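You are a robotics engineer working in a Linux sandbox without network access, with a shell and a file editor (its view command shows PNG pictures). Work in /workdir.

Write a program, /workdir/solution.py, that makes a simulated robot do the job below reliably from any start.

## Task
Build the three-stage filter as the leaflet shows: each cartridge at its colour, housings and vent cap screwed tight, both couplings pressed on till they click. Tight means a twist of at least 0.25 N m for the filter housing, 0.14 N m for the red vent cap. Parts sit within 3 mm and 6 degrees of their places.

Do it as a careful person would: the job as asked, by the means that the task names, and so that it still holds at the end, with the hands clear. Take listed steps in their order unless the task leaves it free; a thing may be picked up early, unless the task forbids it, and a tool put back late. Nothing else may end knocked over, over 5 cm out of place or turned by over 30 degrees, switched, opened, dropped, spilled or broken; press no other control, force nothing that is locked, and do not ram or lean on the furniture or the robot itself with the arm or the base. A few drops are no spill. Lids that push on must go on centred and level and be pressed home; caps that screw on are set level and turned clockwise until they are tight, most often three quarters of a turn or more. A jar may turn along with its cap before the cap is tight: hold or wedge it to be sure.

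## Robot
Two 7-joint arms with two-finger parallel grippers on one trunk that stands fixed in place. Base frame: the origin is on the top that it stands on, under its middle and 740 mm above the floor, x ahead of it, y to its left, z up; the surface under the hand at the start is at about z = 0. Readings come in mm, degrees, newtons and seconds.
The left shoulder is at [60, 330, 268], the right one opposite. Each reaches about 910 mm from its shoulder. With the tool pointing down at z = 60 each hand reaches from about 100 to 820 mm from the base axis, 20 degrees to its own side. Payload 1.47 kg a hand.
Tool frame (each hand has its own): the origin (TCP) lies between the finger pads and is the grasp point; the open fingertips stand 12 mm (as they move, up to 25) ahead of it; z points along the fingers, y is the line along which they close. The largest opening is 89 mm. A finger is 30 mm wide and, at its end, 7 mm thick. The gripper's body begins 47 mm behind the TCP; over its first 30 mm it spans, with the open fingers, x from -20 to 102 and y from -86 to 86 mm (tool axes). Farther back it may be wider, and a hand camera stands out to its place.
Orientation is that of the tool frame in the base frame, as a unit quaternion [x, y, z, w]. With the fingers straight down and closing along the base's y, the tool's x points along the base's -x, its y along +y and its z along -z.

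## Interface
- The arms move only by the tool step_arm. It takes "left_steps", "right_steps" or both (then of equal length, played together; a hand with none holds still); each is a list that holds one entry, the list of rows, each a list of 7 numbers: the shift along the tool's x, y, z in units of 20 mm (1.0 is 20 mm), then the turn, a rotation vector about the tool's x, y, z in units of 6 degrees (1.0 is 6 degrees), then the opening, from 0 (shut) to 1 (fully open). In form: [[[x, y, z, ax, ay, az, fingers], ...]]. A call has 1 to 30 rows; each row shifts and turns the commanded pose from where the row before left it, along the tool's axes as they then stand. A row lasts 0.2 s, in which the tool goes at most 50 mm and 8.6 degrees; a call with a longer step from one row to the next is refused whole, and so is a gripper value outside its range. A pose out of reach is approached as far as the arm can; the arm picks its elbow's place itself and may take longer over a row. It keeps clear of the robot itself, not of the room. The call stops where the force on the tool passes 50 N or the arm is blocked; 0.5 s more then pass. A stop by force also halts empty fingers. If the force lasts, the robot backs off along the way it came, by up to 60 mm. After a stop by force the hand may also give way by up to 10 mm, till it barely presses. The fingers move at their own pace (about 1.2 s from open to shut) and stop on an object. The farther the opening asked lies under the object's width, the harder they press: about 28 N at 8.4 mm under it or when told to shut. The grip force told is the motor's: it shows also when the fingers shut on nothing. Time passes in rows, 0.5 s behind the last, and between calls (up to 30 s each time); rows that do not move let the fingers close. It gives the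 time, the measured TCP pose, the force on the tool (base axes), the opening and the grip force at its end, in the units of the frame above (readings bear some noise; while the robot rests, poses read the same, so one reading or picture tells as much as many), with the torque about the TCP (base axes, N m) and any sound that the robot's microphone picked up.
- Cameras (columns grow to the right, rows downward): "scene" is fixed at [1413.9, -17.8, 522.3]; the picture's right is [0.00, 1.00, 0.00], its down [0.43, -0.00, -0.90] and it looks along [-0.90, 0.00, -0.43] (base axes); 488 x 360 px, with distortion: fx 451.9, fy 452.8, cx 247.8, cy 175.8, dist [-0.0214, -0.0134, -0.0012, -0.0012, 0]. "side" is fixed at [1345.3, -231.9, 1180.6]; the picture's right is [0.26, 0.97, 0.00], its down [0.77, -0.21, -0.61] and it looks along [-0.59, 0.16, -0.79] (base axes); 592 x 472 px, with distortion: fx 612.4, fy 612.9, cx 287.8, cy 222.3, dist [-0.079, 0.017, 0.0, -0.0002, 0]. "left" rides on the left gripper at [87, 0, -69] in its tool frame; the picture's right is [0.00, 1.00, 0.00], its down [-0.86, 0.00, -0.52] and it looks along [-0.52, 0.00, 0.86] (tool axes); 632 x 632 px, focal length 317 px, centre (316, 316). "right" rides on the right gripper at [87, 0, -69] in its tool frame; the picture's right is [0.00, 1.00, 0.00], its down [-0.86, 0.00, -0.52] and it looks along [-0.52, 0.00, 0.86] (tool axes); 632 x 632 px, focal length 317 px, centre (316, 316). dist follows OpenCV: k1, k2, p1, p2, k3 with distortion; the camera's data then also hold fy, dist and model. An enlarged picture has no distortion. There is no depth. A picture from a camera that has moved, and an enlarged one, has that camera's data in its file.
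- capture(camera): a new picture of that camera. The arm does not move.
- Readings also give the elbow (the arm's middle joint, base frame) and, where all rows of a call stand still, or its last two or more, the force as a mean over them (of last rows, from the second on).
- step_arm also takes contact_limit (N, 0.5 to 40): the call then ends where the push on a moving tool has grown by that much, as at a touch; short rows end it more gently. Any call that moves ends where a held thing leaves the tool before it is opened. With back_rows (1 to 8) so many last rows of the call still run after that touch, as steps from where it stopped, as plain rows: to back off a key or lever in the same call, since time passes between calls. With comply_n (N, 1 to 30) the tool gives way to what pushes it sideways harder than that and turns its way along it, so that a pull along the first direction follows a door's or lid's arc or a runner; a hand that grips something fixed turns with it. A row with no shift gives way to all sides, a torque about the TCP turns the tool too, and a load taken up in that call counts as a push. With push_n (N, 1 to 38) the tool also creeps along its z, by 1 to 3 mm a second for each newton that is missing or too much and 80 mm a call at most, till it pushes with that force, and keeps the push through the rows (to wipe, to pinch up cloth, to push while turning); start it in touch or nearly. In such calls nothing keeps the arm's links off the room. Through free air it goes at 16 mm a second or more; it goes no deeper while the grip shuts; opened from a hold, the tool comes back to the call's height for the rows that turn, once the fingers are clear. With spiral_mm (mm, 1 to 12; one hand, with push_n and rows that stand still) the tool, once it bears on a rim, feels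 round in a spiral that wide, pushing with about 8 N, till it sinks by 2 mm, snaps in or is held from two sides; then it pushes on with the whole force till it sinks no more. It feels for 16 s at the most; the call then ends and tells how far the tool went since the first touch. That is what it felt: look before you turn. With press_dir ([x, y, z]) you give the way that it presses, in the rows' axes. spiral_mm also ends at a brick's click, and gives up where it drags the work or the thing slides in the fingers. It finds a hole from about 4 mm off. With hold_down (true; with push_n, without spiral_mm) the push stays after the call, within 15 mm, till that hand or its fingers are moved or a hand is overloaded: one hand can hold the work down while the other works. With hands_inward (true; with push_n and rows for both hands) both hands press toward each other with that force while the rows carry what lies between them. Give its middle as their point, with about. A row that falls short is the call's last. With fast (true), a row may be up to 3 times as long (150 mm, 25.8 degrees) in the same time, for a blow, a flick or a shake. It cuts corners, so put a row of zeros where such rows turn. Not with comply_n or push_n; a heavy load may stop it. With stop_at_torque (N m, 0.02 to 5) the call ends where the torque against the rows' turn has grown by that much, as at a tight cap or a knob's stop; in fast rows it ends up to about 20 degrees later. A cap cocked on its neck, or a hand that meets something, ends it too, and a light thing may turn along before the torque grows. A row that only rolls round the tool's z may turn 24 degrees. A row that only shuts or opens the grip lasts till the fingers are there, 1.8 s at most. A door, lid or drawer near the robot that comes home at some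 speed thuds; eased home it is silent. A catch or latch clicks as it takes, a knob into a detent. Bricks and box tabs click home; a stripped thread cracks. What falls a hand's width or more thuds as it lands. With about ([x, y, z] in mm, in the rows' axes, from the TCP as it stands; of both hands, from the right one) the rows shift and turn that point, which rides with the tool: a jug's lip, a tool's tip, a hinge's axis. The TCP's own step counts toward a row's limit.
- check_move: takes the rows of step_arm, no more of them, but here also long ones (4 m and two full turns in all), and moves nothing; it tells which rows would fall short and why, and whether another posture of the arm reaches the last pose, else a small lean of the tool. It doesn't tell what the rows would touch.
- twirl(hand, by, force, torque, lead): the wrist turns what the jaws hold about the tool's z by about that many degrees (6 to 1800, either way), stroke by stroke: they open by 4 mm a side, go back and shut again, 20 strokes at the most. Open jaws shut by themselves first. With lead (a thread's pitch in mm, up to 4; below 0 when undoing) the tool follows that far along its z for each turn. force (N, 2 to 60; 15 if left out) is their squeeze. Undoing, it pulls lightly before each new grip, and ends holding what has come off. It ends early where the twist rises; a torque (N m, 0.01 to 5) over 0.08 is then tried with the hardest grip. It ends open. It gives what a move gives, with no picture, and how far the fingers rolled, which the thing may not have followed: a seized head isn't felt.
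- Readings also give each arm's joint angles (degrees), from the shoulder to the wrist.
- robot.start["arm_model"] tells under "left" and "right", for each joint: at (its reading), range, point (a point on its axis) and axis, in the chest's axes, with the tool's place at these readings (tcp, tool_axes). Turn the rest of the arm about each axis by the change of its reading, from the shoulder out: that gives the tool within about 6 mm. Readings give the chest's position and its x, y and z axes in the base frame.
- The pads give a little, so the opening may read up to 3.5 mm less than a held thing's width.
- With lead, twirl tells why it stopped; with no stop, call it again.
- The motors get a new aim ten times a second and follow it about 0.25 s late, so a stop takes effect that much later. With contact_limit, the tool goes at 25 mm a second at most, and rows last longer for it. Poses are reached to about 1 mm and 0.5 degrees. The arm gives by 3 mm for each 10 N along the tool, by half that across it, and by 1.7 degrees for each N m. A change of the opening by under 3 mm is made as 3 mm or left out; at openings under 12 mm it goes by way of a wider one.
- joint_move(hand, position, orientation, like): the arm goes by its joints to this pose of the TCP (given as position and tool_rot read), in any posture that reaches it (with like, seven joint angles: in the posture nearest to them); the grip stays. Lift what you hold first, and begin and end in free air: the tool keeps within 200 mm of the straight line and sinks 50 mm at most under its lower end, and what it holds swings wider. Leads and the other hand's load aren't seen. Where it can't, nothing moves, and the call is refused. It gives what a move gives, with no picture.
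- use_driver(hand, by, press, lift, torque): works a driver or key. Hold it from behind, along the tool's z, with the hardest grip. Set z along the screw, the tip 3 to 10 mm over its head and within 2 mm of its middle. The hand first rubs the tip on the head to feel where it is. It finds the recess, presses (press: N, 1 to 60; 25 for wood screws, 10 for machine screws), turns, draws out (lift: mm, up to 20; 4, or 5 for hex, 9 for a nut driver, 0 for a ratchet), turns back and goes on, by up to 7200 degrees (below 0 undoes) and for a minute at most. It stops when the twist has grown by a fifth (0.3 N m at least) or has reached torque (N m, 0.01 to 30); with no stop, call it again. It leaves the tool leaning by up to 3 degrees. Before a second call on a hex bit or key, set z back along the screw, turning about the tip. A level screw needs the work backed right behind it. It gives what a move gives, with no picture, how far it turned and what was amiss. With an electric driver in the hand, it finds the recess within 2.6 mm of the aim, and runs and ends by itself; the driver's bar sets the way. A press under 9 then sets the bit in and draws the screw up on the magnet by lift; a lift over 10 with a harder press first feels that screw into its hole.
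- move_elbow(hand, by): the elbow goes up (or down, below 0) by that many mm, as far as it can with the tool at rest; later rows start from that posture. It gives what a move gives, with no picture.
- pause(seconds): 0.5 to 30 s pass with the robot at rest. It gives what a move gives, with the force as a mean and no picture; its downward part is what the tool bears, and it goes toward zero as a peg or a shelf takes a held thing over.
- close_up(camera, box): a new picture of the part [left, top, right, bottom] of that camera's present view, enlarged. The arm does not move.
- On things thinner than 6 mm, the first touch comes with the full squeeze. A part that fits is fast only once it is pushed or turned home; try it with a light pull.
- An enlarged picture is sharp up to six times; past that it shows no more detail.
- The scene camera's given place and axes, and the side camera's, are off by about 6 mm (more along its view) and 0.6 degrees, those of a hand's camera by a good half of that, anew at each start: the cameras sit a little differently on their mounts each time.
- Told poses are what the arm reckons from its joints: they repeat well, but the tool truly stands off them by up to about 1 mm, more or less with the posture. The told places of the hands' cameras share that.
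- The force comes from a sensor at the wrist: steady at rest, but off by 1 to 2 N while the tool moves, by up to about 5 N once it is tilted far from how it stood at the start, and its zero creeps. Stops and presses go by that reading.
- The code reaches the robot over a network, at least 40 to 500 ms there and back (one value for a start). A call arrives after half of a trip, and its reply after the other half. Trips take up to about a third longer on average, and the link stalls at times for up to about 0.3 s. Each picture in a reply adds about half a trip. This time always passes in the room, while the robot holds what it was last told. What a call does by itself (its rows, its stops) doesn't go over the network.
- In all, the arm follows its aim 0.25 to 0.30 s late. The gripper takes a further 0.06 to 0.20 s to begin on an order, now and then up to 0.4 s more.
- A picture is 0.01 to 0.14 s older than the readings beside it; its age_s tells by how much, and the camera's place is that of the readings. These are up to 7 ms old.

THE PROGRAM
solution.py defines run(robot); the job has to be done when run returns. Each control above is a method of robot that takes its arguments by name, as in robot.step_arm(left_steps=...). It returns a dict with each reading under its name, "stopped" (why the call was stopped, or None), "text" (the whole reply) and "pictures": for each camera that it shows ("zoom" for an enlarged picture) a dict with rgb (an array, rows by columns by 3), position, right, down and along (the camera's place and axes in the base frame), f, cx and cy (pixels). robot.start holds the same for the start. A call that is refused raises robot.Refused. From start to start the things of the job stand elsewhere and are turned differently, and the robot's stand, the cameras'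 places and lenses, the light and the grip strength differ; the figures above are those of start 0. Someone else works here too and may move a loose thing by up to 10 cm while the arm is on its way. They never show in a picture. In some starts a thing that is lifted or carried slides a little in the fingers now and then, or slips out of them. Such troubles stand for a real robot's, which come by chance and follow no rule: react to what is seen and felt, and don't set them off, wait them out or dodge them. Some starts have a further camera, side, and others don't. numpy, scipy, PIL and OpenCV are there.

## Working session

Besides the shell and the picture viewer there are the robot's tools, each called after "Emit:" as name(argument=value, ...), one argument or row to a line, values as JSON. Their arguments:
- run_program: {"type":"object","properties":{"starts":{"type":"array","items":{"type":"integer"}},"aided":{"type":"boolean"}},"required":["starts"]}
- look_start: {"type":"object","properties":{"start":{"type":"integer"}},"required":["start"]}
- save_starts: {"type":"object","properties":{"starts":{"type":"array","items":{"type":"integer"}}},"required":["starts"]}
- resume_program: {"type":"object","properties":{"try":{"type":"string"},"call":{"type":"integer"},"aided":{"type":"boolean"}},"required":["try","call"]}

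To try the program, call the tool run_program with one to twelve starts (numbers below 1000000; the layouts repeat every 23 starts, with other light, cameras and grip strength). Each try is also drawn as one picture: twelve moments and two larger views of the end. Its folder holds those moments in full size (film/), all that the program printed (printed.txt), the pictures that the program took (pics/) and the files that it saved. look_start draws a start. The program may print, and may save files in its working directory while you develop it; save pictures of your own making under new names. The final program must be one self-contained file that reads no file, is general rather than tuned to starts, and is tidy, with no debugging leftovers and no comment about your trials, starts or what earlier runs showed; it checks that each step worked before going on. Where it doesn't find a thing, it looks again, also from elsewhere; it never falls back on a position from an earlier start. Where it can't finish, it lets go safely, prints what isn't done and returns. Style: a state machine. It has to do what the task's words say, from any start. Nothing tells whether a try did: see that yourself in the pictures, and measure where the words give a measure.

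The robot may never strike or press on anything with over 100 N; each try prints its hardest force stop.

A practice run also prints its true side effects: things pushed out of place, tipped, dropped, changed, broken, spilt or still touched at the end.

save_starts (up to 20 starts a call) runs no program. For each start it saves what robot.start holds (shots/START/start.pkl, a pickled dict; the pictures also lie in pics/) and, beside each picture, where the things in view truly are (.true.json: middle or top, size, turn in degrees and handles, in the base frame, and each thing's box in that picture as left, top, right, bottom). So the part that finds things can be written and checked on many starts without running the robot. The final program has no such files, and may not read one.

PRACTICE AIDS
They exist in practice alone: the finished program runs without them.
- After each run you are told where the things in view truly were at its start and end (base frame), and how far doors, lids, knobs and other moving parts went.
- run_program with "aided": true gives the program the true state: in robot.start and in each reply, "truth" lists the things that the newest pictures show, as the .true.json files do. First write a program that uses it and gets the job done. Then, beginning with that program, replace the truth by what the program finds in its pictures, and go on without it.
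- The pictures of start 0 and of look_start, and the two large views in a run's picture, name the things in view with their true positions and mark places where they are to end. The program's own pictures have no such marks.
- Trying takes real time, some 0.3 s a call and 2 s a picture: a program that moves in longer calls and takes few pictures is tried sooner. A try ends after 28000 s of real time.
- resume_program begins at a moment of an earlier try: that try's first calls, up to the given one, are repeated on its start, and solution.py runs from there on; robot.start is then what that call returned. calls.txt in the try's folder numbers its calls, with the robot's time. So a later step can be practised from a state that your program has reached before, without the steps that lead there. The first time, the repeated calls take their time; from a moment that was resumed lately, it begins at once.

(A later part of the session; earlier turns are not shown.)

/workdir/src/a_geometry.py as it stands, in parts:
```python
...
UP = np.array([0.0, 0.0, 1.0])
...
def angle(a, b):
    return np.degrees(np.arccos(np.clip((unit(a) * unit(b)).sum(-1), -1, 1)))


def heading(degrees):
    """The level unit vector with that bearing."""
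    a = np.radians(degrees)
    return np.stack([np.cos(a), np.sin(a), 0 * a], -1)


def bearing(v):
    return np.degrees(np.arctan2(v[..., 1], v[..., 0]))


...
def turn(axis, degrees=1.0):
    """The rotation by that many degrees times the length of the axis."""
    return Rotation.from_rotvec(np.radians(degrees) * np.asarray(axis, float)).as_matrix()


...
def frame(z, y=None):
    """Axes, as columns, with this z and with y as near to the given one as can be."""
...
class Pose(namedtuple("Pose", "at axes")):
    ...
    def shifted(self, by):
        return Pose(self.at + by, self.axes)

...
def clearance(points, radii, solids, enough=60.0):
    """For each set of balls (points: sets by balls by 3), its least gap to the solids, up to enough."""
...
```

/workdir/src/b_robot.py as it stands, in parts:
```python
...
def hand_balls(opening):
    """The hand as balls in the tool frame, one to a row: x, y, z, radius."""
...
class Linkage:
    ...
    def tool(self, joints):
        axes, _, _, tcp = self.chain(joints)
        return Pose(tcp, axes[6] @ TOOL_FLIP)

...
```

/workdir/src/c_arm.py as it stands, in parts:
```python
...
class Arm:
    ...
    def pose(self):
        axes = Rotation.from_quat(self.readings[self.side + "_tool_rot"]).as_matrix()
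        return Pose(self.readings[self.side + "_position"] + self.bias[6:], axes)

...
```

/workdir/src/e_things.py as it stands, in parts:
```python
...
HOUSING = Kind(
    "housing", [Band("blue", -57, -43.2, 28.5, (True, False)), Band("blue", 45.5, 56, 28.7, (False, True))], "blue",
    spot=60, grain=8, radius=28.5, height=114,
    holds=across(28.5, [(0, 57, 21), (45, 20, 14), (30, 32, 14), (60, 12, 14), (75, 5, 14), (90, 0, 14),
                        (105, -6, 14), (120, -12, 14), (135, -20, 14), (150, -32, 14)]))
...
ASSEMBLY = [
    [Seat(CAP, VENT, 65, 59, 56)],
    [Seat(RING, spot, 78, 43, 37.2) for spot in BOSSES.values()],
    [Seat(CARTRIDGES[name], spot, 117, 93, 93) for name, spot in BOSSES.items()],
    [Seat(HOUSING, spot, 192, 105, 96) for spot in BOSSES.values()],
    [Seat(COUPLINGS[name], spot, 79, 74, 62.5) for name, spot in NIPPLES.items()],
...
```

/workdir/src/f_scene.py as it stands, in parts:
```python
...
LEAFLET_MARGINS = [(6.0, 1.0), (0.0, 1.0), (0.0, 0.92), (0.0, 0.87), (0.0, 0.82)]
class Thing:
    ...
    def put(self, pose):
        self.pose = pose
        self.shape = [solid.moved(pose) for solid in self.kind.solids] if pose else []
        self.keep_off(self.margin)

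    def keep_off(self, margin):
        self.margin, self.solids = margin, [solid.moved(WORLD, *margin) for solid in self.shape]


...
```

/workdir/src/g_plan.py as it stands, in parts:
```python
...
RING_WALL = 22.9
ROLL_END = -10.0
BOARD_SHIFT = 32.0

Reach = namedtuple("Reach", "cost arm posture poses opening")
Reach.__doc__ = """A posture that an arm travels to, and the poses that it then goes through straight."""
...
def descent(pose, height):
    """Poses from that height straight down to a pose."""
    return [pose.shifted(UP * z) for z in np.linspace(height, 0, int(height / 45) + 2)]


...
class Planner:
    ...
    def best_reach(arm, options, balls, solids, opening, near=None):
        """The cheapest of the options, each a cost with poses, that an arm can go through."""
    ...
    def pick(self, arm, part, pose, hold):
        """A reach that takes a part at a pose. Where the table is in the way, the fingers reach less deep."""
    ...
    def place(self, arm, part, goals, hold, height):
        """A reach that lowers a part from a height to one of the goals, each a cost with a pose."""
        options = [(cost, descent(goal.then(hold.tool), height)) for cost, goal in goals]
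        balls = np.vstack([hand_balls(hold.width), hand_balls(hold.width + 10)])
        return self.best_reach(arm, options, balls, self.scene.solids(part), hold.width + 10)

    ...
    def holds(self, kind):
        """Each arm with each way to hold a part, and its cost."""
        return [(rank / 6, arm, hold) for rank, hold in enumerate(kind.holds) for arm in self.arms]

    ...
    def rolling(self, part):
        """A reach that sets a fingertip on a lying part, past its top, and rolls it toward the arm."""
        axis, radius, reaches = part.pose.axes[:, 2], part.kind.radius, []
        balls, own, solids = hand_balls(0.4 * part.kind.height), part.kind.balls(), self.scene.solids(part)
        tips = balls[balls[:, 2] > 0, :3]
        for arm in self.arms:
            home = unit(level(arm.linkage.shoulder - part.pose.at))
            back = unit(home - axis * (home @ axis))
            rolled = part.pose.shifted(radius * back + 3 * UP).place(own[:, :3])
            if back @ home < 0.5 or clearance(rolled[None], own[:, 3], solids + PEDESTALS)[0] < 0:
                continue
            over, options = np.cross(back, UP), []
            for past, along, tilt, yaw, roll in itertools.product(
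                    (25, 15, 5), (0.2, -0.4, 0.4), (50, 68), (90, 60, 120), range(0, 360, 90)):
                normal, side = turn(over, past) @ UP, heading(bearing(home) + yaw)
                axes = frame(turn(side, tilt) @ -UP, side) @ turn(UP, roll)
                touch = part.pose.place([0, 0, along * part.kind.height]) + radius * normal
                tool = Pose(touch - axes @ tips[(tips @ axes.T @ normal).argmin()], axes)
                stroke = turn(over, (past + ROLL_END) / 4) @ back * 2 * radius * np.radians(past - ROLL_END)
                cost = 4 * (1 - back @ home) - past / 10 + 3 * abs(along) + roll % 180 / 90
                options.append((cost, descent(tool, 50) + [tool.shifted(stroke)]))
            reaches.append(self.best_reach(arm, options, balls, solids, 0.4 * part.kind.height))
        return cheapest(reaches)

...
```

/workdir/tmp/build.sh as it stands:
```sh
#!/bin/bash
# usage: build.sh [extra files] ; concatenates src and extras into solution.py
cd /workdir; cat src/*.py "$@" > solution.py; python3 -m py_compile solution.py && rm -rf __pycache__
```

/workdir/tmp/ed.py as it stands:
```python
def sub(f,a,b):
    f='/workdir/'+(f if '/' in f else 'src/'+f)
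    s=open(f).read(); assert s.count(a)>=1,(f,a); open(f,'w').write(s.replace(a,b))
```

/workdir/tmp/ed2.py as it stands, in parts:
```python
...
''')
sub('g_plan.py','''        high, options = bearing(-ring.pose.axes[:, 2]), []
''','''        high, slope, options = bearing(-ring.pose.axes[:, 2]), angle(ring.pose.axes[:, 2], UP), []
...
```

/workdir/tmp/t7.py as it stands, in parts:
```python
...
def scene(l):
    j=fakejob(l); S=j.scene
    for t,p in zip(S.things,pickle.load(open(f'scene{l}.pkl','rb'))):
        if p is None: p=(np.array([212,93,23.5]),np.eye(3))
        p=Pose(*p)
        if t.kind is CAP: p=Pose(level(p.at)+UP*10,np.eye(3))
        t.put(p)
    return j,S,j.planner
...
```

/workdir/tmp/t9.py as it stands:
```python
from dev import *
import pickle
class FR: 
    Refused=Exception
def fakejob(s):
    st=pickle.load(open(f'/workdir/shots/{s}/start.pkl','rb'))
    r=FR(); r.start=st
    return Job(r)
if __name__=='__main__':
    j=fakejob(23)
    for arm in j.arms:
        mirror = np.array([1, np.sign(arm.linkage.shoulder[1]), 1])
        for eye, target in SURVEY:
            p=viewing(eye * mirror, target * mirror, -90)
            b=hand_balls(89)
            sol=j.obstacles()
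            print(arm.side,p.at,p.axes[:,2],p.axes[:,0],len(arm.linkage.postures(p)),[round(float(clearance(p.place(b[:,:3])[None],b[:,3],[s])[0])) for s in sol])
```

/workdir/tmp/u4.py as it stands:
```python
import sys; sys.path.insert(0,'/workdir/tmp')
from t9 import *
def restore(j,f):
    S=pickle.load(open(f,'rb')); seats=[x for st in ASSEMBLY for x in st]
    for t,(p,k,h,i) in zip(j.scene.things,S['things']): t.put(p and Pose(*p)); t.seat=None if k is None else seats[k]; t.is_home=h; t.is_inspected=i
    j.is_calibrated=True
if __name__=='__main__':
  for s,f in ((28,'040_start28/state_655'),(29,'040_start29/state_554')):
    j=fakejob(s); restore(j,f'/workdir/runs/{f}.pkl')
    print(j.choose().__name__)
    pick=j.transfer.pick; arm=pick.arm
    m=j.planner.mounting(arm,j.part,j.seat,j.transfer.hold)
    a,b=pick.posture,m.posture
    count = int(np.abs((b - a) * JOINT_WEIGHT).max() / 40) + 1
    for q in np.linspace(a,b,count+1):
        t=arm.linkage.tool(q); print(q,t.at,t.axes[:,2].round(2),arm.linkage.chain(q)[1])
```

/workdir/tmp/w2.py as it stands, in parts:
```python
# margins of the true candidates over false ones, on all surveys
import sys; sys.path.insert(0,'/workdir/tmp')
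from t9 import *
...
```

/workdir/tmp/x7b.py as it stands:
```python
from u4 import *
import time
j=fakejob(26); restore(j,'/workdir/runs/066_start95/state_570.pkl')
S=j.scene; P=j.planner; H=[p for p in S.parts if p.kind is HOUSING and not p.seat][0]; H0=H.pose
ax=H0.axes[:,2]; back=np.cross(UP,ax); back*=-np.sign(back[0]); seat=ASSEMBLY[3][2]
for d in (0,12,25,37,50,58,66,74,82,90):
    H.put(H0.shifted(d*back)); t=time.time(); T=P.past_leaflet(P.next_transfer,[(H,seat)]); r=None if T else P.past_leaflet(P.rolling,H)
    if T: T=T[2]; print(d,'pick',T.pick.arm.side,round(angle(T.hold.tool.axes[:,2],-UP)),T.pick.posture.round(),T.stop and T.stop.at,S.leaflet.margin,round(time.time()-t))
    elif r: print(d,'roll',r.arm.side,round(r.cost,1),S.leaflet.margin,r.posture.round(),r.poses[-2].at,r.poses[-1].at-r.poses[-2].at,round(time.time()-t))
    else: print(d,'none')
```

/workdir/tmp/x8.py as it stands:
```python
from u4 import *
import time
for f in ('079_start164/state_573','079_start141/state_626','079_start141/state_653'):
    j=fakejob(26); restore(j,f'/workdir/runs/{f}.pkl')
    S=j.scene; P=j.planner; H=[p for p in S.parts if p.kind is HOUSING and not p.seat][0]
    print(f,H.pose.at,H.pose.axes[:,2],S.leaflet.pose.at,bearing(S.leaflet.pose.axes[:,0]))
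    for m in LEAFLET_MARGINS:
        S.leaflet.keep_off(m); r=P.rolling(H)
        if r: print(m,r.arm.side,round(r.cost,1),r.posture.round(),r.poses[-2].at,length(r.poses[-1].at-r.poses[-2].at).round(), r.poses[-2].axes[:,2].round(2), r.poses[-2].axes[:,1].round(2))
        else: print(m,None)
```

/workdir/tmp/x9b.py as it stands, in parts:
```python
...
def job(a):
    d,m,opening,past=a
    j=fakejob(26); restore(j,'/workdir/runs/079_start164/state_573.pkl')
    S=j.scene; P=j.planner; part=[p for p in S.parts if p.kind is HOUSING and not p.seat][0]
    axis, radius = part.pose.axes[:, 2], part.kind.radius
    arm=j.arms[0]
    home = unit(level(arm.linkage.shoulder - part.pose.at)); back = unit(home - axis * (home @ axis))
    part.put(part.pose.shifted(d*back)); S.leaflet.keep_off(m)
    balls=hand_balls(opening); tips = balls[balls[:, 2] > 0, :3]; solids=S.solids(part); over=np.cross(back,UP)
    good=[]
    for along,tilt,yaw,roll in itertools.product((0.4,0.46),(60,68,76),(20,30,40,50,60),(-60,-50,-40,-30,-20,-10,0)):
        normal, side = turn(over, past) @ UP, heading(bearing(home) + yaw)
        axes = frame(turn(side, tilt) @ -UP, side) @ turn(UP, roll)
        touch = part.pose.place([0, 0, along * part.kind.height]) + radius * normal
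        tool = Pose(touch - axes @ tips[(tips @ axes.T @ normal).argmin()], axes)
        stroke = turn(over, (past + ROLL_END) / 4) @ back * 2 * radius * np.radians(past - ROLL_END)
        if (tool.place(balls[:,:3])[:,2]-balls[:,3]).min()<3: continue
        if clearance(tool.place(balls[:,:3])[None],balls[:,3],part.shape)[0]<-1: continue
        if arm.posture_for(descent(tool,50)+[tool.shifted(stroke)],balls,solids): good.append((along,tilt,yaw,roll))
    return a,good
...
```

```bash
cd /workdir; cp -r src tmp/src_bak_079; python3 - <<'EOF'
import sys; sys.path.insert(0,'/workdir/tmp')
from ed import sub
sub('g_plan.py','''        balls, own, solids = hand_balls(0.4 * part.kind.height), part.kind.balls(), self.scene.solids(part)
''','''        opening = 0.52 * part.kind.height
        balls, own, solids = hand_balls(opening), part.kind.balls(), self.scene.solids(part)
''')
sub('g_plan.py','''            for past, along, tilt, yaw, roll in itertools.product(
                    (25, 15, 5), (0.2, -0.4, 0.4), (50, 68), (90, 60, 120), range(0, 360, 90)):
                normal, side = turn(over, past) @ UP, heading(bearing(home) + yaw)
                axes = frame(turn(side, tilt) @ -UP, side) @ turn(UP, roll)
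''','''            for past, along, tilt, (yaw, roll), flip in itertools.product(
                    (25, 15), (0.2, -0.45, 0.45), (50, 68, 76), ROLL_ATTITUDES, (0, 180)):
                normal, side = turn(over, past) @ UP, heading(bearing(home) + 90 + yaw)
                axes = frame(turn(side, tilt) @ -UP, side) @ turn(UP, roll + flip)
''')
sub('g_plan.py','''                cost = 4 * (1 - back @ home) - past / 10 + 3 * abs(along) + roll % 180 / 90
                options.append((cost, descent(tool, 50) + [tool.shifted(stroke)]))
            reaches.append(self.best_reach(arm, options, balls, solids, 0.4 * part.kind.height))
''','''                cost = 4 * (1 - back @ home) - past / 10 + 3 * abs(along) + abs(roll) / 90
                if clearance(tool.place(balls[:, :3])[None], balls[:, 3], part.shape)[0] > -1:
                    options.append((cost, descent(tool, 50) + [tool.shifted(stroke)]))
            reaches.append(self.best_reach(arm, options, balls, solids, opening))
''')
sub('g_plan.py','''ROLL_END = -10.0
''','''ROLL_END = -10.0
# Yaws of the hand off its line of reach, each with a roll. Turned far aside, it reaches farthest with its outer finger.
ROLL_ATTITUDES = [(0, 0), (0, 90), (30, 0), (-30, 0), (40, 50), (-40, -50), (50, 40), (-50, -40)]
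''')
EOF
tmp/build.sh tmp/z_debug.py; cd tmp; python3 x8.py; python3 x7b.py
```

```text
079_start164/state_573 [888.7 121.8  28.5] [0.2 1.  0. ] [539.2 172.1   0. ] 7.507695674854805
(6.0, 1.0) None
(0.0, 1.0) None
(0.0, 0.92) None
(0.0, 0.87) left 2.3 [-17.  98.  97.  37. -44.  39. -14.] [898.2 167.   97.4] 35.0 [ 0.5 -0.8 -0.4] [-0.3 -0.6  0.7]
(0.0, 0.82) left 2.3 [-17.  98.  97.  37. -44.  39. -14.] [898.2 167.   97.4] 35.0 [ 0.5 -0.8 -0.4] [-0.3 -0.6  0.7]
079_start141/state_626 [889.3 121.7  28.5] [0.2 1.  0. ] [540.2 172.    0. ] 7.24251628438231
(6.0, 1.0) None
(0.0, 1.0) None
(0.0, 0.92) None
(0.0, 0.87) left 2.4 [-16.  98.  98.  36. -45.  40. -14.] [898.7 166.9  97.4] 35.0 [ 0.5 -0.8 -0.4] [-0.3 -0.6  0.7]
(0.0, 0.82) left 2.4 [-16.  98.  98.  36. -45.  40. -14.] [898.7 166.9  97.4] 35.0 [ 0.5 -0.8 -0.4] [-0.3 -0.6  0.7]
079_start141/state_653 [867.8 126.4  28.5] [0.2 1.  0. ] [540.2 172.    0. ] 7.24251628438231
(6.0, 1.0) left 1.6 [-19.  90.  77.  38. -12.  47. 140.] [871.1 171.8  95. ] 35.0 [ 0.4 -0.8 -0.4] [ 0.6  0.6 -0.6]
(0.0, 1.0) left 1.6 [-19.  90.  77.  38. -12.  47. 140.] [871.1 171.8  95. ] 35.0 [ 0.4 -0.8 -0.4] [ 0.6  0.6 -0.6]
(0.0, 0.92) left 1.6 [-19.  90.  77.  38. -12.  47. 140.] [871.1 171.8  95. ] 35.0 [ 0.4 -0.8 -0.4] [ 0.6  0.6 -0.6]
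(0.0, 0.87) left 1.4 [-21.  97.  95.  43. -38.  46. 150.] [865.3 143.9  95. ] 35.0 [ 0.4 -0.8 -0.4] [ 0.6  0.6 -0.6]
(0.0, 0.82) left 1.4 [-21.  97.  95.  43. -38.  46. 150.] [865.3 143.9  95. ] 35.0 [ 0.4 -0.8 -0.4] [ 0.6  0.6 -0.6]
0 roll left 4.6 (0.0, 0.87) [ 161. -101.  -76.   40.  -54.   40.  -10.] [894.6 169.2  99.1] [-24.4   4.9   0.5] 9
12 roll left 2.9 (0.0, 0.92) [-20. 103. 106.  41. -40.  46. 144.] [868.3 148.9  95.5] [-24.4   4.9   0.5] 9
25 roll left 1.3 (6.0, 1.0) [-20.  84.  63.  41.   6.  45. -46.] [868.2 173.5  95. ] [-34.1   6.8   2.3] 8
37 roll right 4.8 (6.0, 1.0) [   0.  103.   97.   39. -131.   19.   30.] [857.4  40.   78.2] [-24.4   4.9   0.5] 8
50 roll right 1.5 (6.0, 1.0) [ 34.  71. -15.  42. -27.  26.  54.] [836.9  43.4  79.7] [-34.1   6.8   2.3] 8
58 pick left 45 [-13.  73.  37.  41.  20.  59.  52.] None (6.0, 1.0) 1
66 pick left 45 [-9. 66. 20. 47. 39. 60. 45.] None (0.0, 1.0) 3
74 pick right 150 [  23.   70.    1.   43.   74.   39. -119.] [180.  120.   28.5] (0.0, 1.0) 3
82 none
90 none
```

```bash
cd /workdir/tmp; cat > x10.py <<'EOF'
from u4 import *
import time
j=fakejob(26); restore(j,'/workdir/runs/079_start164/state_573.pkl')
S=j.scene; P=j.planner; H=[p for p in S.parts if p.kind is HOUSING and not p.seat][0]; H0=H.pose
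ax=H0.axes[:,2]; back=np.cross(UP,ax); back*=-np.sign(back[0]); seat=ASSEMBLY[3][2]
print(S.manifold.pose.at,S.leaflet.pose.at)
for d in (36,44,50,58,66,74,82,90,100):
    H.put(H0.shifted(d*back))
    for m in LEAFLET_MARGINS[::2]:
        S.leaflet.keep_off(m)
        got=[(arm.side[0],round(angle(h.tool.axes[:,2],-UP))) for c,arm,h in P.holds(HOUSING) if P.pick(arm,H,H.pose,h)]
        print(d,H.pose.at.round(),m,got)
EOF
python3 x10.py
```

```text
[500.  -10.4   0. ] [539.2 172.1   0. ]
36 [853. 129.  28.] (6.0, 1.0) []
36 [853. 129.  28.] (0.0, 0.92) []
36 [853. 129.  28.] (0.0, 0.82) []
44 [846. 131.  28.] (6.0, 1.0) []
44 [846. 131.  28.] (0.0, 0.92) []
44 [846. 131.  28.] (0.0, 0.82) []
50 [840. 132.  28.] (6.0, 1.0) []
50 [840. 132.  28.] (0.0, 0.92) []
50 [840. 132.  28.] (0.0, 0.82) []
58 [832. 133.  28.] (6.0, 1.0) [('l', 45)]
58 [832. 133.  28.] (0.0, 0.92) [('l', 45)]
58 [832. 133.  28.] (0.0, 0.82) [('l', 45)]
66 [824. 135.  28.] (6.0, 1.0) [('l', 45)]
66 [824. 135.  28.] (0.0, 0.92) [('l', 45)]
66 [824. 135.  28.] (0.0, 0.82) [('l', 45)]
74 [816. 137.  28.] (6.0, 1.0) []
74 [816. 137.  28.] (0.0, 0.92) [('l', 45), ('r', 150)]
74 [816. 137.  28.] (0.0, 0.82) [('l', 45), ('r', 150)]
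82 [808. 138.  28.] (6.0, 1.0) []
82 [808. 138.  28.] (0.0, 0.92) []
82 [808. 138.  28.] (0.0, 0.82) []
90 [800. 140.  28.] (6.0, 1.0) []
90 [800. 140.  28.] (0.0, 0.92) []
90 [800. 140.  28.] (0.0, 0.82) [('l', 45)]
100 [791. 142.  28.] (6.0, 1.0) []
100 [791. 142.  28.] (0.0, 0.92) []
100 [791. 142.  28.] (0.0, 0.82) []
```

```bash
cd /workdir; grep -E "inspect housing" runs/079_start141/log.txt | cut -c1-90; tmp/res.sh runs/079_start164/state_573.pkl; cat tmp/res.sh
```

```text
  035_inspect housing ok=True sc=0.64 at [813.5 -45.6  28.5] tilt 90.0 moved [-0.1 -0.   0
  036_inspect housing ok=True sc=0.66 at [ 855.4 -179.9   28.5] tilt 90.0 moved [-0.  0.  
  037_inspect housing ok=True sc=0.64 at [889.2 121.8  28.5] tilt 90.0 moved [-0.  0.  0.]
  039_inspect housing ok=True sc=0.65 at [905.7 -79.7  28.5] tilt 90.0 moved [-0.1  0.1  0
  040_inspect housing ok=True sc=0.64 at [889.2 121.5  28.5] tilt 90.0 moved [-0. -0.  0.]
  041_inspect housing ok=True sc=0.65 at [ 864.4 -223.7   28.5] tilt 90.0 moved [ 0.  -0.1
  047_inspect housing ok=True sc=0.60 at [ 319.6 -244.1   28.5] tilt 90.0 moved [0.1 0.  0
  051_inspect housing ok=True sc=0.63 at [868.2 126.3  28.5] tilt 90.0 moved [0. 0. 0.] 0.
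  052_inspect housing ok=True sc=0.64 at [853.1 129.2  28.5] tilt 90.0 moved [ 0. -0.  0.]
  053_inspect housing ok=True sc=0.63 at [836.6 132.7  28.5] tilt 90.0 moved [ 0.1 -0.   0
  054_inspect housing ok=True sc=0.64 at [819.3 136.2  28.5] tilt 90.0 moved [-0. -0.  0.]
#!/bin/bash
# usage: res.sh state.pkl [extras]; builds the debug program that resumes from that state
f=$1; shift
python3 -c "import re;print('RESUME=%r; RESUME_CALL=%s'%(open('$f','rb').read().hex(),re.search(r'state_(\d+)','$f').group(1)))" > /workdir/tmp/z_resume.py
/workdir/tmp/build.sh tmp/z_debug.py tmp/z_resume.py "$@"
```

Emit:
resume_program(
  try="079_start164",
  call=573,
  aided=true,
)

```text
start 164: the program ran to its end; ended at 1893 s after 373 calls; force stops 1, the hardest at 64 N; side effects: none; picture: runs/080_start164/film.png
truly, at the start (base frame, mm): red seal ring middle [455.0, -114.0, 21.0], turned -4.0 degrees; white sediment cartridge middle [213.0, -120.0, 42.0], turned 8.0 degrees; red seal ring middle [540.0, -119.0, 21.0], turned -4.0 degrees; black carbon cartridge middle [343.0, -222.0, 42.0], turned -57.0 degrees; red seal ring middle [624.0, -124.0, 21.0], turned -4.0 degrees; orange ceramic cartridge middle [179.0, -246.0, 42.0], turned -153.0 degrees; filter housing middle [888.0, 122.0, 29.0], turned 88.0 degrees; filter housing middle [855.0, -180.0, 29.0], turned 21.0 degrees; filter housing middle [813.0, -45.0, 29.0], turned -111.0 degrees; blue hose coupling middle [280.0, -83.0, 13.0], turned -75.0 degrees; green hose coupling middle [120.0, -59.0, 13.0], turned -12.0 degrees; red vent cap middle [700.0, -214.0, 10.0], turned -36.0 degrees; filter leaflet middle [539.0, 170.0, 133.0], turned 7.0 degrees; seal board middle [540.0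, -119.0, 11.0], turned -4.0 degrees
truly, at the end (base frame, mm): red seal ring middle [590.0, -9.0, 37.0], turned -51.0 degrees; white sediment cartridge middle [410.0, -10.0, 93.0], turned 6.0 degrees; red seal ring middle [499.0, -10.0, 37.0], turned -93.0 degrees; black carbon cartridge middle [500.0, -11.0, 93.0], turned -57.0 degrees; red seal ring middle [409.0, -10.0, 37.0], turned -53.0 degrees; orange ceramic cartridge middle [590.0, -11.0, 93.0], turned 134.0 degrees; filter housing middle [590.0, -10.0, 96.0], turned -1.0 degrees; filter housing middle [500.0, -10.0, 96.0], turned -82.0 degrees; filter housing middle [410.0, -10.0, 96.0], turned 118.0 degrees; blue hose coupling middle [300.0, -22.0, 63.0], turned -164.0 degrees; green hose coupling middle [700.0, -22.0, 63.0], turned -103.0 degrees; red vent cap middle [657.0, 10.0, 56.0], turned 61.0 degrees
roll_closer: the left arm was stopped: stopped (left hand): the force on the tool passed its limit at 64 N (the readings are from after the stop); the commanded pose is now the measured one
```

```bash
cd /workdir; head -120 runs/080_start164/log.txt
```

```text
choose call 575 t=1233 cpu=1 wall=885 
roll_closer call 575 t=1233 cpu=7 wall=891 housing
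    #576 joint_move right [11. -2.  1. 78. 12. 84. 31.] [ 550. -174.  517.]
    #577 joint_move right [  0. -25.   0.  65.   0.  90.   0.] [ 382. -330.  768.]
    #578 joint_move left [ 5.  7. 28. 59. -8. 74. -1.] [574.  54. 631.]
    #579 joint_move left [ -8.  39.  56.  52. -17.  58.  -2.] [726.  12. 483.]
    #580 joint_move left [-22.  72.  84.  45. -26.  43.  -3.] [864. 144. 385.]
    #581 joint_move left [-17.  98.  97.  37. -44.  39. -14.] [898. 167. 147.]
    #582 step_arm left [898.4 168.  147.6] F [ 0.  -1.  -0.2] o 58.7  
    #584 step_arm left [897.6 167.9 147.6] F [ 0.1 -0.6 -0.5] o 58.7  
    #585 step_arm left [897.6 166.8 111.2] F [ 0.1 -0.6 -0.4] o 58.7  
    #586 step_arm left [897.8 168.1 112.6] F [ 0.1 -0.7 -0.4] o 58.7  
    #587 step_arm left [897.3 168.4 103.5] F [-0.1 -0.7 -0.5] o 58.7  
    #588 step_arm left [897.6 168.8  97.1] F [ 0.4 -1.   0.6] o 58.7 stopped in row 14 (left hand): the force on the tool changed by as much as was asked; the commanded pose now lies on the row's line, as far along as the tool got 
    #589 step_arm left [863.2 176.1  91.4] F [0.3 0.5 2.1] o 59.7  
    #590 step_arm left [862.4 174.8 137.8] F [ 0.2 -0.3 -1.1] o 58.7  
choose call 590 t=1268 cpu=9 wall=915 
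inspect call 590 t=1268 cpu=9 wall=915 housing
    #591 joint_move left [-34.  67.  67.  62. -35.  45.  -5.] [842. 255. 215.]
    #592 joint_move left [-36.  37.  45.  63. -23.  60.  -3.] [779. 418. 368.]
    #593 joint_move left [-38.   6.  22.  64. -12.  75.  -2.] [601. 540. 593.]
    #594 joint_move left [-40. -25.   0.  65.   0.  90.   0.] [307. 537. 768.]
    #595 joint_move right [ 4.  2.  6. 66.  0. 67. -9.] [ 629. -220.  640.]
    #596 joint_move right [  9.  29.  13.  66.   1.  45. -18.] [771. -84. 412.]
    #597 joint_move right [ 13.  56.  19.  67.   1.  22. -27.] [784.  38. 137.]
    #600 joint_move right [ 29.  60.  -1.  52.  -2.  35. -41.] [786.  64. 155.]
  001_inspect housing ok=True sc=0.65 at [877.8 121.4  28.5] tilt 90.0 moved [-0.   0.1  0. ] 0.1 err [-0.2 -0.6 -0.5] ttilt 90
    #603 joint_move right [36. 54. -7. 77. -0.  1. 59.] [756.  84. 118.]
  uneven 0.142 at 72 deg
choose call 605 t=1288 cpu=10 wall=930 
roll_closer call 605 t=1288 cpu=15 wall=935 housing
    #606 joint_move right [18. 15. -4. 71.  0. 45. 29.] [ 734. -149.  534.]
    #607 joint_move right [  0. -25.   0.  65.   0.  90.   0.] [ 382. -330.  768.]
    #608 joint_move left [ -7. -20. -14.  55.  -5.  96.  -1.] [338. 504. 773.]
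    #609 joint_move left [ 25. -15. -29.  45. -10. 103.  -1.] [380. 450. 770.]
    #610 joint_move left [ 58.  -9. -43.  34. -15. 110.  -2.] [402. 362. 769.] OFF [-4.2  1.3  0.4 -0.9  3.4  0.2 -1. ]
    #611 joint_move left [ 91.  -4. -57.  24. -20. 117.  -3.] [376. 261. 776.] OFF [-26.5   1.4  17.4   0.6   8.1  -0.9  -1.8]
    #612 joint_move left [111. -16. -70.  20. -25. 111. -17.] [419. 345. 796.] OFF [-7.   2.2 -8.1  2.2 14.  -1.7 -2.5]
    #613 joint_move left [132. -28. -82.  16. -29. 104. -31.] [526. 388. 751.]
    #614 joint_move left [146. -65. -79.  28. -33.  75. -34.] [795. 353. 501.] OFF [-11.8  27.4  -2.7  -7.1   3.7  21.    2.6]
    #614 joint_move left [608.3 399.9 697.4] F [ 0.3 -0.1 -0.5] o 58.7 stopped (left hand): the force on the tool passed its limit at 64 N (the readings are from after the stop); the commanded pose is now the measured one 
SETBACK the left arm was stopped: stopped (left hand): the force on the tool passed its limit at 64 N (the readings are from after the stop); the commanded pose is now the measured one
recover call 614 t=1311 cpu=17 wall=951 housing
    #615 step_arm left [609.  400.3 697.8] F [-0.1 -0.4 -0.2] o 68.8  
    #616 step_arm left [608.4 398.7 698.9] F [ 0.1 -0.3 -0.4] o 68.8  OUT
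choose call 616 t=1314 cpu=17 wall=952 
inspect call 616 t=1314 cpu=17 wall=952 housing
    #617 joint_move right [ 4.  2.  7. 65. -0. 67. -9.] [ 630. -221.  640.]
    #618 joint_move right [  8.  30.  13.  65.  -0.  45. -18.] [774. -86. 412.]
    #619 joint_move right [ 12.  57.  20.  65.   0.  23. -27.] [790.  34. 137.]
    #622 joint_move right [ 29.  61.  -1.  49.  -1.  36. -42.] [792.  60. 155.]
  002_inspect housing ok=True sc=0.65 at [878.  121.3  28.5] tilt 90.0 moved [-0. -0.  0.] 0.1 err [-0.  -0.7 -0.5] ttilt 90
    #625 joint_move right [32. 58. -4. 64. -1. 18.  9.] [779.  80. 133.]
    #626 joint_move right [36. 55. -7. 77. -0.  1. 59.] [756.  84. 118.]
  uneven 0.136 at 72 deg
choose call 628 t=1329 cpu=18 wall=964 
roll_closer call 628 t=1329 cpu=24 wall=969 housing
    #629 joint_move right [-2. 15. -4. 71.  1. 45. 29.] [ 755. -391.  534.]
    #630 joint_move right [-40. -25.   0.  65.   0.  90.   0.] [ 307. -537.  768.]
    #631 joint_move left [100. -14. -48.  27. -29.  88. -28.] [405. 261. 903.]
    #632 joint_move left [ 67.  10. -11.  31. -33.  80. -25.] [418. -17. 828.]
    #633 joint_move left [ 35.  33.  26.  34. -37.  73. -22.] [ 604. -123.  575.]
    #634 joint_move left [  2.  57.  64.  38. -41.  65. -18.] [765. -15. 374.]
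    #635 joint_move left [-31.  80. 101.  42. -45.  58. -15.] [863. 280. 349.] OFF [ 0.3 -1.9 -4.3 -0.9  5.1 -0.5 -1.4]
    #636 joint_move left [-20. 101. 101.  41. -34.  45. -38.] [869. 145. 145.]
    #637 step_arm left [868.4 145.  145.2] F [-0.1 -0.8 -0.5] o 58.7  
    #639 step_arm left [868.2 146.7 145.2] F [-0.1 -0.6 -0.3] o 58.7  
    #640 step_arm left [868.3 145.  109.2] F [-0.3 -0.9 -0.1] o 58.7  
    #641 step_arm left [867.6 146.  109.8] F [-0.2 -0.7 -0.6] o 58.7  
    #642 step_arm left [868.  146.6 102.1] F [-0.3 -0.9 -0.4] o 58.7  
    #643 step_arm left [868.  146.1  93.7] F [ 0.2 -1.   0.8] o 58.7 stopped in row 16 (left hand): the force on the tool changed by as much as was asked; the commanded pose now lies on the row's line, as far along as the tool got 
    #644 step_arm left [844.1 152.9  89.3] F [-0.1  0.3  2.6] o 59.3  
    #645 step_arm left [843.  151.5 137.2] F [ 0.1 -1.  -0.8] o 58.7  
choose call 645 t=1365 cpu=26 wall=996 
inspect call 645 t=1365 cpu=26 wall=996 housing
    #646 joint_move left [-33.  70.  75.  47. -17.  59. -28.] [838. 271. 298.]
    #647 joint_move left [-34.  39.  55.  34.  -1.  80. -20.] [729. 357. 563.]
    #648 joint_move left [-36.   8.  36.  22.  14. 101. -13.] [470. 315. 799.] OFF [-9.6 -2.6  6.9  4.8  2.4 -2.2 -0.9]
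    #649 joint_move left [-40. -25.   0.  65.   0.  90.   0.] [307. 537. 768.]
    #650 joint_move right [-14.  15.  10.  67.   1.  55. -14.] [ 734. -390.  534.]
    #651 joint_move right [ 13.  55.  20.  69.   1.  21. -27.] [778.  37. 137.]
    #654 joint_move right [ 29.  57.  -1.  56.  -2.  34. -41.] [780.  63. 155.]
  003_inspect housing ok=True sc=0.65 at [862.8 124.3  28.5] tilt 90.0 moved [-0. -0.  0.] 0.1 err [-0.2 -0.7 -0.5] ttilt 90
    #657 joint_move right [ 11.  69.  14.  44.  37.  46. -28.] [803.  12. 118.]
  uneven 0.239 at 65 deg
choose call 659 t=1384 cpu=27 wall=1011 
roll_closer call 659 t=1384 cpu=33 wall=1017 housing
    #660 joint_move right [  7.  37.  11.  51.  24.  61. -18.] [768. -75. 410.]
    #661 joint_move right [ 4.  6.  5. 58. 12. 75. -9.] [ 621. -201.  638.]
    #662 joint_move right [  0. -25.   0.  65.   0.  90.   0.] [ 382. -330.  768.]
    #663 joint_move left [-34.  11.  21.  58.   2.  75.  45.] [645. 478. 594.] OFF [ 3.2 -0.4 -4.1  0.5  1.2 -0.3 -0.5]
    #664 joint_move left [-27.  47.  42.  50.   4.  60.  89.] [819. 309. 367.]
    #665 joint_move left [-20.  84.  63.  43.   6.  44. 134.] [866. 170. 145.]
    #667 step_arm left [864.5 170.4 145.3] F [ 0.  -0.9 -0.3] o 58.7  
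    #668 step_arm left [865.  171.3 109.9] F [-0.1 -1.  -0.2] o 58.7  
    #669 step_arm left [865.2 170.2 109. ] F [-0.2 -0.7 -0.1] o 58.7  
    #670 step_arm left [865.1 170.7 101. ] F [ 0.2 -0.9 -0.3] o 58.7  
    #671 step_arm left [865.3 170.2  89.9] F [-0.1 -0.9 -0.6] o 58.7  
    #672 step_arm left [865.4 170.4 139.6] F [-0.1 -0.5 -0.1] o 58.7  
choose call 672 t=1412 cpu=33 wall=1035 
inspect call 672 t=1412 cpu=33 wall=1035 housing
    #673 joint_move left [-12.  54.  42.  28.  -3.  74.  88.] [809. 224. 407.]
    #674 joint_move left [ -4.  24.  21.  13. -15. 103.  42.] [585. 318. 698.]
    #675 joint_move left [-12.  -1.  11.  39.  -7.  97.  21.] [488. 372. 758.]
    #676 joint_move left [-20. -25.   0.  65.   0.  90.   0.] [363. 440. 768.]
    #677 joint_move right [  7.  15.  10.  68.   1.  55. -13.] [ 712. -151.  533.]
    #678 joint_move right [ 13.  54.  20.  71.   1.  20. -27.] [775.  37. 137.]
    #681 joint_move right [ 29.  56.   0.  57.  -3.  33. -40.] [776.  63. 155.]
  004_inspect housing ok=True sc=0.65 at [846.2 127.8  28.5] tilt 90.0 moved [-0.1  0.   0. ] 0.0 err [ 0.2 -0.2 -0.5] ttilt 90
    #684 joint_move right [ 12.  63.  13.  54.  42.  42. -32.] [786.  16. 118.]
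  uneven 0.238 at 65 deg
choose call 686 t=1430 cpu=35 wall=1049 
roll_closer call 686 t=1430 cpu=40 wall=1054 housing
    #687 joint_move right [25. 46. -4. 45. 11. 47. 13.] [799.   9. 373.]
    #688 joint_move right [ 33.  72. -13.  40. -28.  27.  54.] [841.  39. 130.]
    #689 step_arm right [841.1  38.8 128.7] F [-1.7 -0.7  1.3] o 59.7  
    #691 step_arm right [842.2  37.8 129.3] F [-1.9 -0.5  1.1] o 59.7  
    #692 step_arm right [841.7  37.9  93.3] F [-1.9 -0.6  1.3] o 59.7  
    #693 step_arm right [841.6  38.1  85.5] F [-1.9 -0.6  1.3] o 59.7  
    #694 step_arm right [841.7  37.8  79.9] F [-1.8 -0.7  1.4] o 59.7 stopped in row 10 (right hand): the force on the tool changed by as much as was asked; the commanded pose now lies on the row's line, as far along as the tool got 
```

```bash
cd /workdir; ls runs/080_start164 runs/080_start164/film runs/080_start164/pics | head -80; sed -n 120,175p runs/080_start164/log.txt; grep -n "" runs/080_start164/calls.txt | sed -n 608,618p | cut -c1-400
```

```text
runs/080_start164:
calls.txt
d_001_inspect.jpg
d_002_inspect.jpg
d_003_inspect.jpg
d_004_inspect.jpg
d_005_inspect.jpg
d_006_fetch.jpg
d_007_set_on_seat.jpg
d_008_check.jpg
d_009_inspect.jpg
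d_010_inspect.jpg
d_011_fetch.jpg
d_012_set_on_seat.jpg
d_013_fetch.jpg
d_014_set_on_seat.jpg
film
film.png
log.txt
m_001_inspect.pkl
m_002_inspect.pkl
m_003_inspect.pkl
m_004_inspect.pkl
m_005_inspect.pkl
m_006_fetch.pkl
m_007_set_on_seat.pkl
m_008_check.pkl
m_009_inspect.pkl
m_010_inspect.pkl
m_011_fetch.pkl
m_012_set_on_seat.pkl
m_013_fetch.pkl
m_014_set_on_seat.pkl
pics
printed.txt
solution.py
state_575.pkl
state_590.pkl
state_605.pkl
state_616.pkl
state_628.pkl
state_645.pkl
state_659.pkl
state_672.pkl
state_686.pkl
state_696.pkl
state_707.pkl
state_755.pkl
state_769.pkl
state_778.pkl
state_847.pkl
state_942.pkl

runs/080_start164/film:
00_0s.png
01_35s.png
02_105s.png
03_175s.png
04_295s.png
05_415s.png
06_633s.png
07_868s.png
08_1093s.png
09_1297s.png
10_1629s.png
11_1893s.png

runs/080_start164/pics:
626_zoom.json
626_zoom.png
627_left.json
627_left.png
628_right.json
628_right.png
652_zoom.json
652_zoom.png
655_zoom.json
655_zoom.png
658_zoom.json
658_zoom.png
    #694 step_arm right [841.7  37.8  79.9] F [-1.8 -0.7  1.4] o 59.7 stopped in row 10 (right hand): the force on the tool changed by as much as was asked; the commanded pose now lies on the row's line, as far along as the tool got 
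    #695 step_arm right [807.8  45.1  81.1] F [-2.2  0.1  4. ] o 59.7  
    #696 step_arm right [806.9  45.4 131.5] F [-1.7 -0.8  1.1] o 59.7  
choose call 696 t=1455 cpu=41 wall=1070 
inspect call 696 t=1455 cpu=41 wall=1070 housing
    #697 joint_move right [13. 38. 16. 76. -0. 24.  2.] [773.   7. 288.]
    #698 joint_move right [ 12.  48.  21.  82.  -0.  15. -24.] [741.  44. 137.]
    #699 step_arm right [741.5  44.1 137.2] F [-2.5 -0.2  1. ] o 88.3  
    #702 joint_move right [ 31.  49.   0.  70.  -6.  27. -36.] [743.  70. 155.]
  005_inspect housing ok=True sc=0.65 at [829.  131.1  28.5] tilt 90.0 moved [-0.1  0.   0. ] 0.1 err [-0.   0.1 -0.5] ttilt 90
    #705 joint_move right [ 13.  58.  11.  62.  48.  40. -36.] [769.  19. 118.]
  uneven 0.231 at 65 deg
choose call 707 t=1468 cpu=42 wall=1081 
  plan housing left slant 45 stop None 1s
fetch call 707 t=1468 cpu=43 wall=1082 housing
    #708 joint_move right [  9.  30.   8.  63.  31.  57. -24.] [744. -66. 408.]
    #709 joint_move right [  4.   3.   4.  64.  16.  73. -12.] [ 610. -195.  632.]
    #710 joint_move right [  0. -25.   0.  65.   0.  90.   0.] [ 382. -330.  768.]
    #711 joint_move left [-27.   4.  24.  20. -15. 119.   0.] [396. 428. 752.] OFF [ 9.7  2.6 -9.3 -5.1 -0.6  2.  -0.6]
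    #712 joint_move left [-20.  38.  30.  31.   3.  89.  26.] [724. 341. 501.]
    #713 joint_move left [-13.  71.  36.  43.  21.  58.  51.] [827. 171. 139.]
    #714 step_arm left [826.7 170.8 138.4] F [-0.3 -0.5 -0.6] o 64.8  
  006_fetch housing ok=True sc=0.58 at [828.7 129.9  28.5] tilt 90.0 moved [ 0.  -1.4  0. ] 0.0 err [-0.3 -1.1 -0.5] ttilt 90
    #718 step_arm left [826.3 169.8 139.9] F [-0.4 -0.5 -0.3] o 64.8  
    #719 step_arm left [826.4 169.9  51.7] F [-0.1 -0.8 -0.1] o 64.8  
    #720 step_arm left [826.5 170.1  44. ] F [-0.2 -0.4 -0.4] o 64.8  
    #721 step_arm left [826.9 170.2  45.7] F [-0.8 -0.8  2.3] o 55.3  
    #722 step_arm left [826.2 170.4 138.9] F [-0.1 -0.5 -1.3] o 55.3  
set_on_seat call 722 t=1496 cpu=43 wall=1103 housing
    #723 joint_move left [-32.  56.  43.  40.   8.  61.  66.] [839. 426. 353.]
    #724 joint_move left [ -7.  37.  22.  69.  30.  60. -16.] [741. 120. 296.]
    #725 joint_move left [ 18.  17.   1.  99.  51.  59. -97.] [589.   9. 271.]
  007_set_on_seat housing sc=0.62>0.62 at [590.6 -11.7 231.8] tilt 0.2 moved [0. 0. 0.] 0.0 err [ 0.6  0.3 -0.2] ttilt 1
    #729 step_arm left [588.5   9.8 260.2] F [ 0.  -0.5 -1.1] o 55.3  
    #730 step_arm left [588.1  10.  244.5] F [-0.1 -0.4 -1.1] o 55.3  
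    #731 step_arm left [588.5   9.2 208.9] F [-0.2 -0.5 -0.8] o 55.3  
    #732 step_arm left [588.1   9.6 173.5] F [-0.1 -0.6 -1.2] o 55.3  
    #733 step_arm left [590.   11.1 143.5] F [ 3.2 -0.8 -1.3] o 54.7 stopped in row 27 (left hand): the force on the tool changed by as much as was asked; the commanded pose now lies on the row's line, as far along as the tool got 
    #734 step_arm left [590.   11.1 143.5] F [2.5 0.5 0.4] o 54.7  
    #735 step_arm left [590.1  11.  143.5] F [-1.6  1.9  4.5] o 54.7  
    #736 step_arm left [590.1  11.1 143.5] F [ 2.7 -0.3  1. ] o 54.7  
    #737 step_arm left [590.1  11.  143.5] F [1.3 1.2 0. ] o 54.7  
    #738 step_arm left [589.5  10.7 143.4] F [-0.2 -0.8 -0.3] o 65.2  
    #739 step_arm left [589.2  10.8 270.2] F [-0.2 -0.7 -0.2] o 65.2  
screw_tight call 739 t=1533 cpu=45 wall=1141 housing
    #740 joint_move left [  32.   33.    1.   71.   -1.   76. -102.] [590. -10. 231.]
    #741 step_arm left [590.2 -10.3 231.4] F [-0.2 -0.4 -0.4] o 71.2  
    #743 step_arm left [589.4  -9.8 231.1] F [ 0.  -0.6 -0.5] o 71.2  
    #744 step_arm left [589.2  -9.7 169. ] F [-0.2 -0.8 -0.2] o 71.2  
    #745 step_arm left [589.4  -9.6 161.1] F [-0.6 -0.5 -0.1] o 71.2  
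    #746 twirl left [589.8  -9.8 159.8] F [-0.3 -0.5 -0.3] o 70.5  ['fingers rolled: 360.0', 'strokes: 3'] j7 -96.9 
    #747 twirl left [590.2  -9.6 158.1] F [-0.5 -0.5 -0.8] o 70.5  ['fingers rolled: 360.0', 'strokes: 3'] j7 -94.8 
    #748 twirl left [588.9  -9.5 155.9] F [-0.5 -0.7 -0.6] o 70.9  ['fingers rolled: 360.0', 'strokes: 3'] j7 -94.0 
    #749 twirl left [590.  -10.2 155.8] F [-0.7 -0.6 -0.8] o 70.5 the twist at the wrist rose to the torque asked for ['fingers rolled: 1.0', 'strokes: 2'] j7 -96.3 
    #750 step_arm left [590.  -10.2 155.7] F [-0.6 -0.6 -0.7] o 70.5  
    #751 step_arm left [590.3  -9.3 250.6] F [-0.6 -0.1 -0.8] o 70.5  
608:608 1301.9 s joint_move
609:609 1303.3 s joint_move
610:610 1304.7 s joint_move
611:611 1306.1 s joint_move
612:612 1307.7 s joint_move
613:613 1309.8 s joint_move
614:614 1311.0 s joint_move
615:615 1313.0 s step_arm
616:616 1313.8 s step_arm
617:617 1315.3 s joint_move
618:618 1317.5 s joint_move
```

View /workdir/runs/080_start164/film.png

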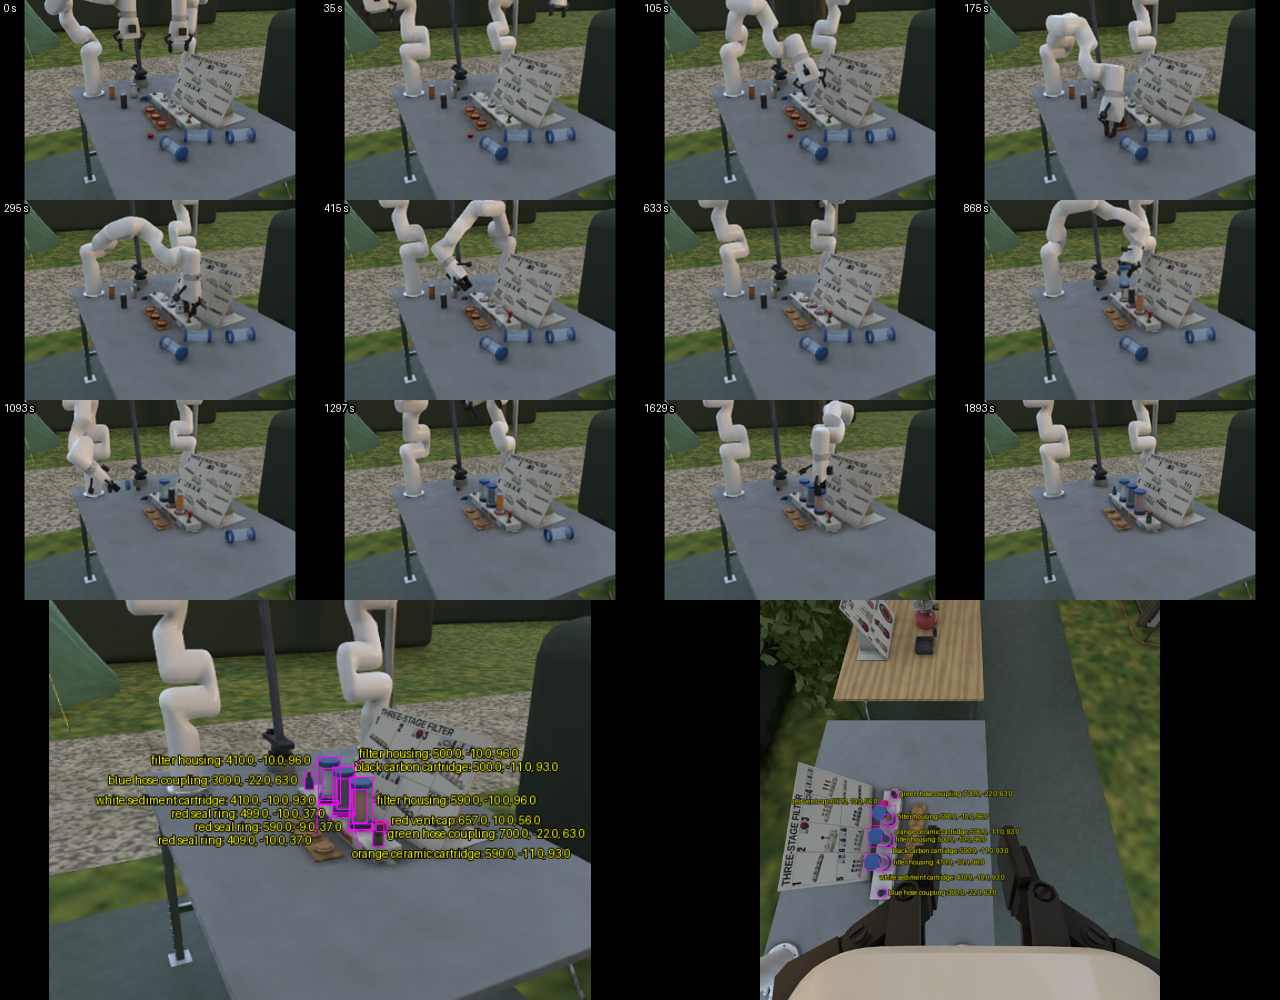

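```bash
cd /workdir; cp solution.py tmp/sol_080.py; cat > solution.py <<'EOF'
import numpy as np
def run(robot):
    s=robot.start
    print(s['text'][:1500])
    for c in ('scene','side','left','right'):
        try: robot.capture(camera=c)
        except Exception as e: print(c,e)
    from scipy.spatial.transform import Rotation as R
    # right hand looks at the left hand
    eye=np.array([450,-250,750.]); tgt=np.array(s['left_position'])+[-50,50,80]
    z=tgt-eye; z/=np.linalg.norm(z); y=np.cross([0,0,1.],z); y/=np.linalg.norm(y); x=np.cross(y,z)
    for sg in (1,-1):
        M=np.c_[sg*x,sg*y,z]@R.from_euler('y',25,degrees=True).as_matrix()
        try:
            r=robot.joint_move(hand='right',position=eye.tolist(),orientation=R.from_matrix(M).as_quat().tolist())
            print(r['right_joint angles']); robot.capture(camera='right'); break
        except Exception as e: print(e)
EOF
```

```text
(no output)
```

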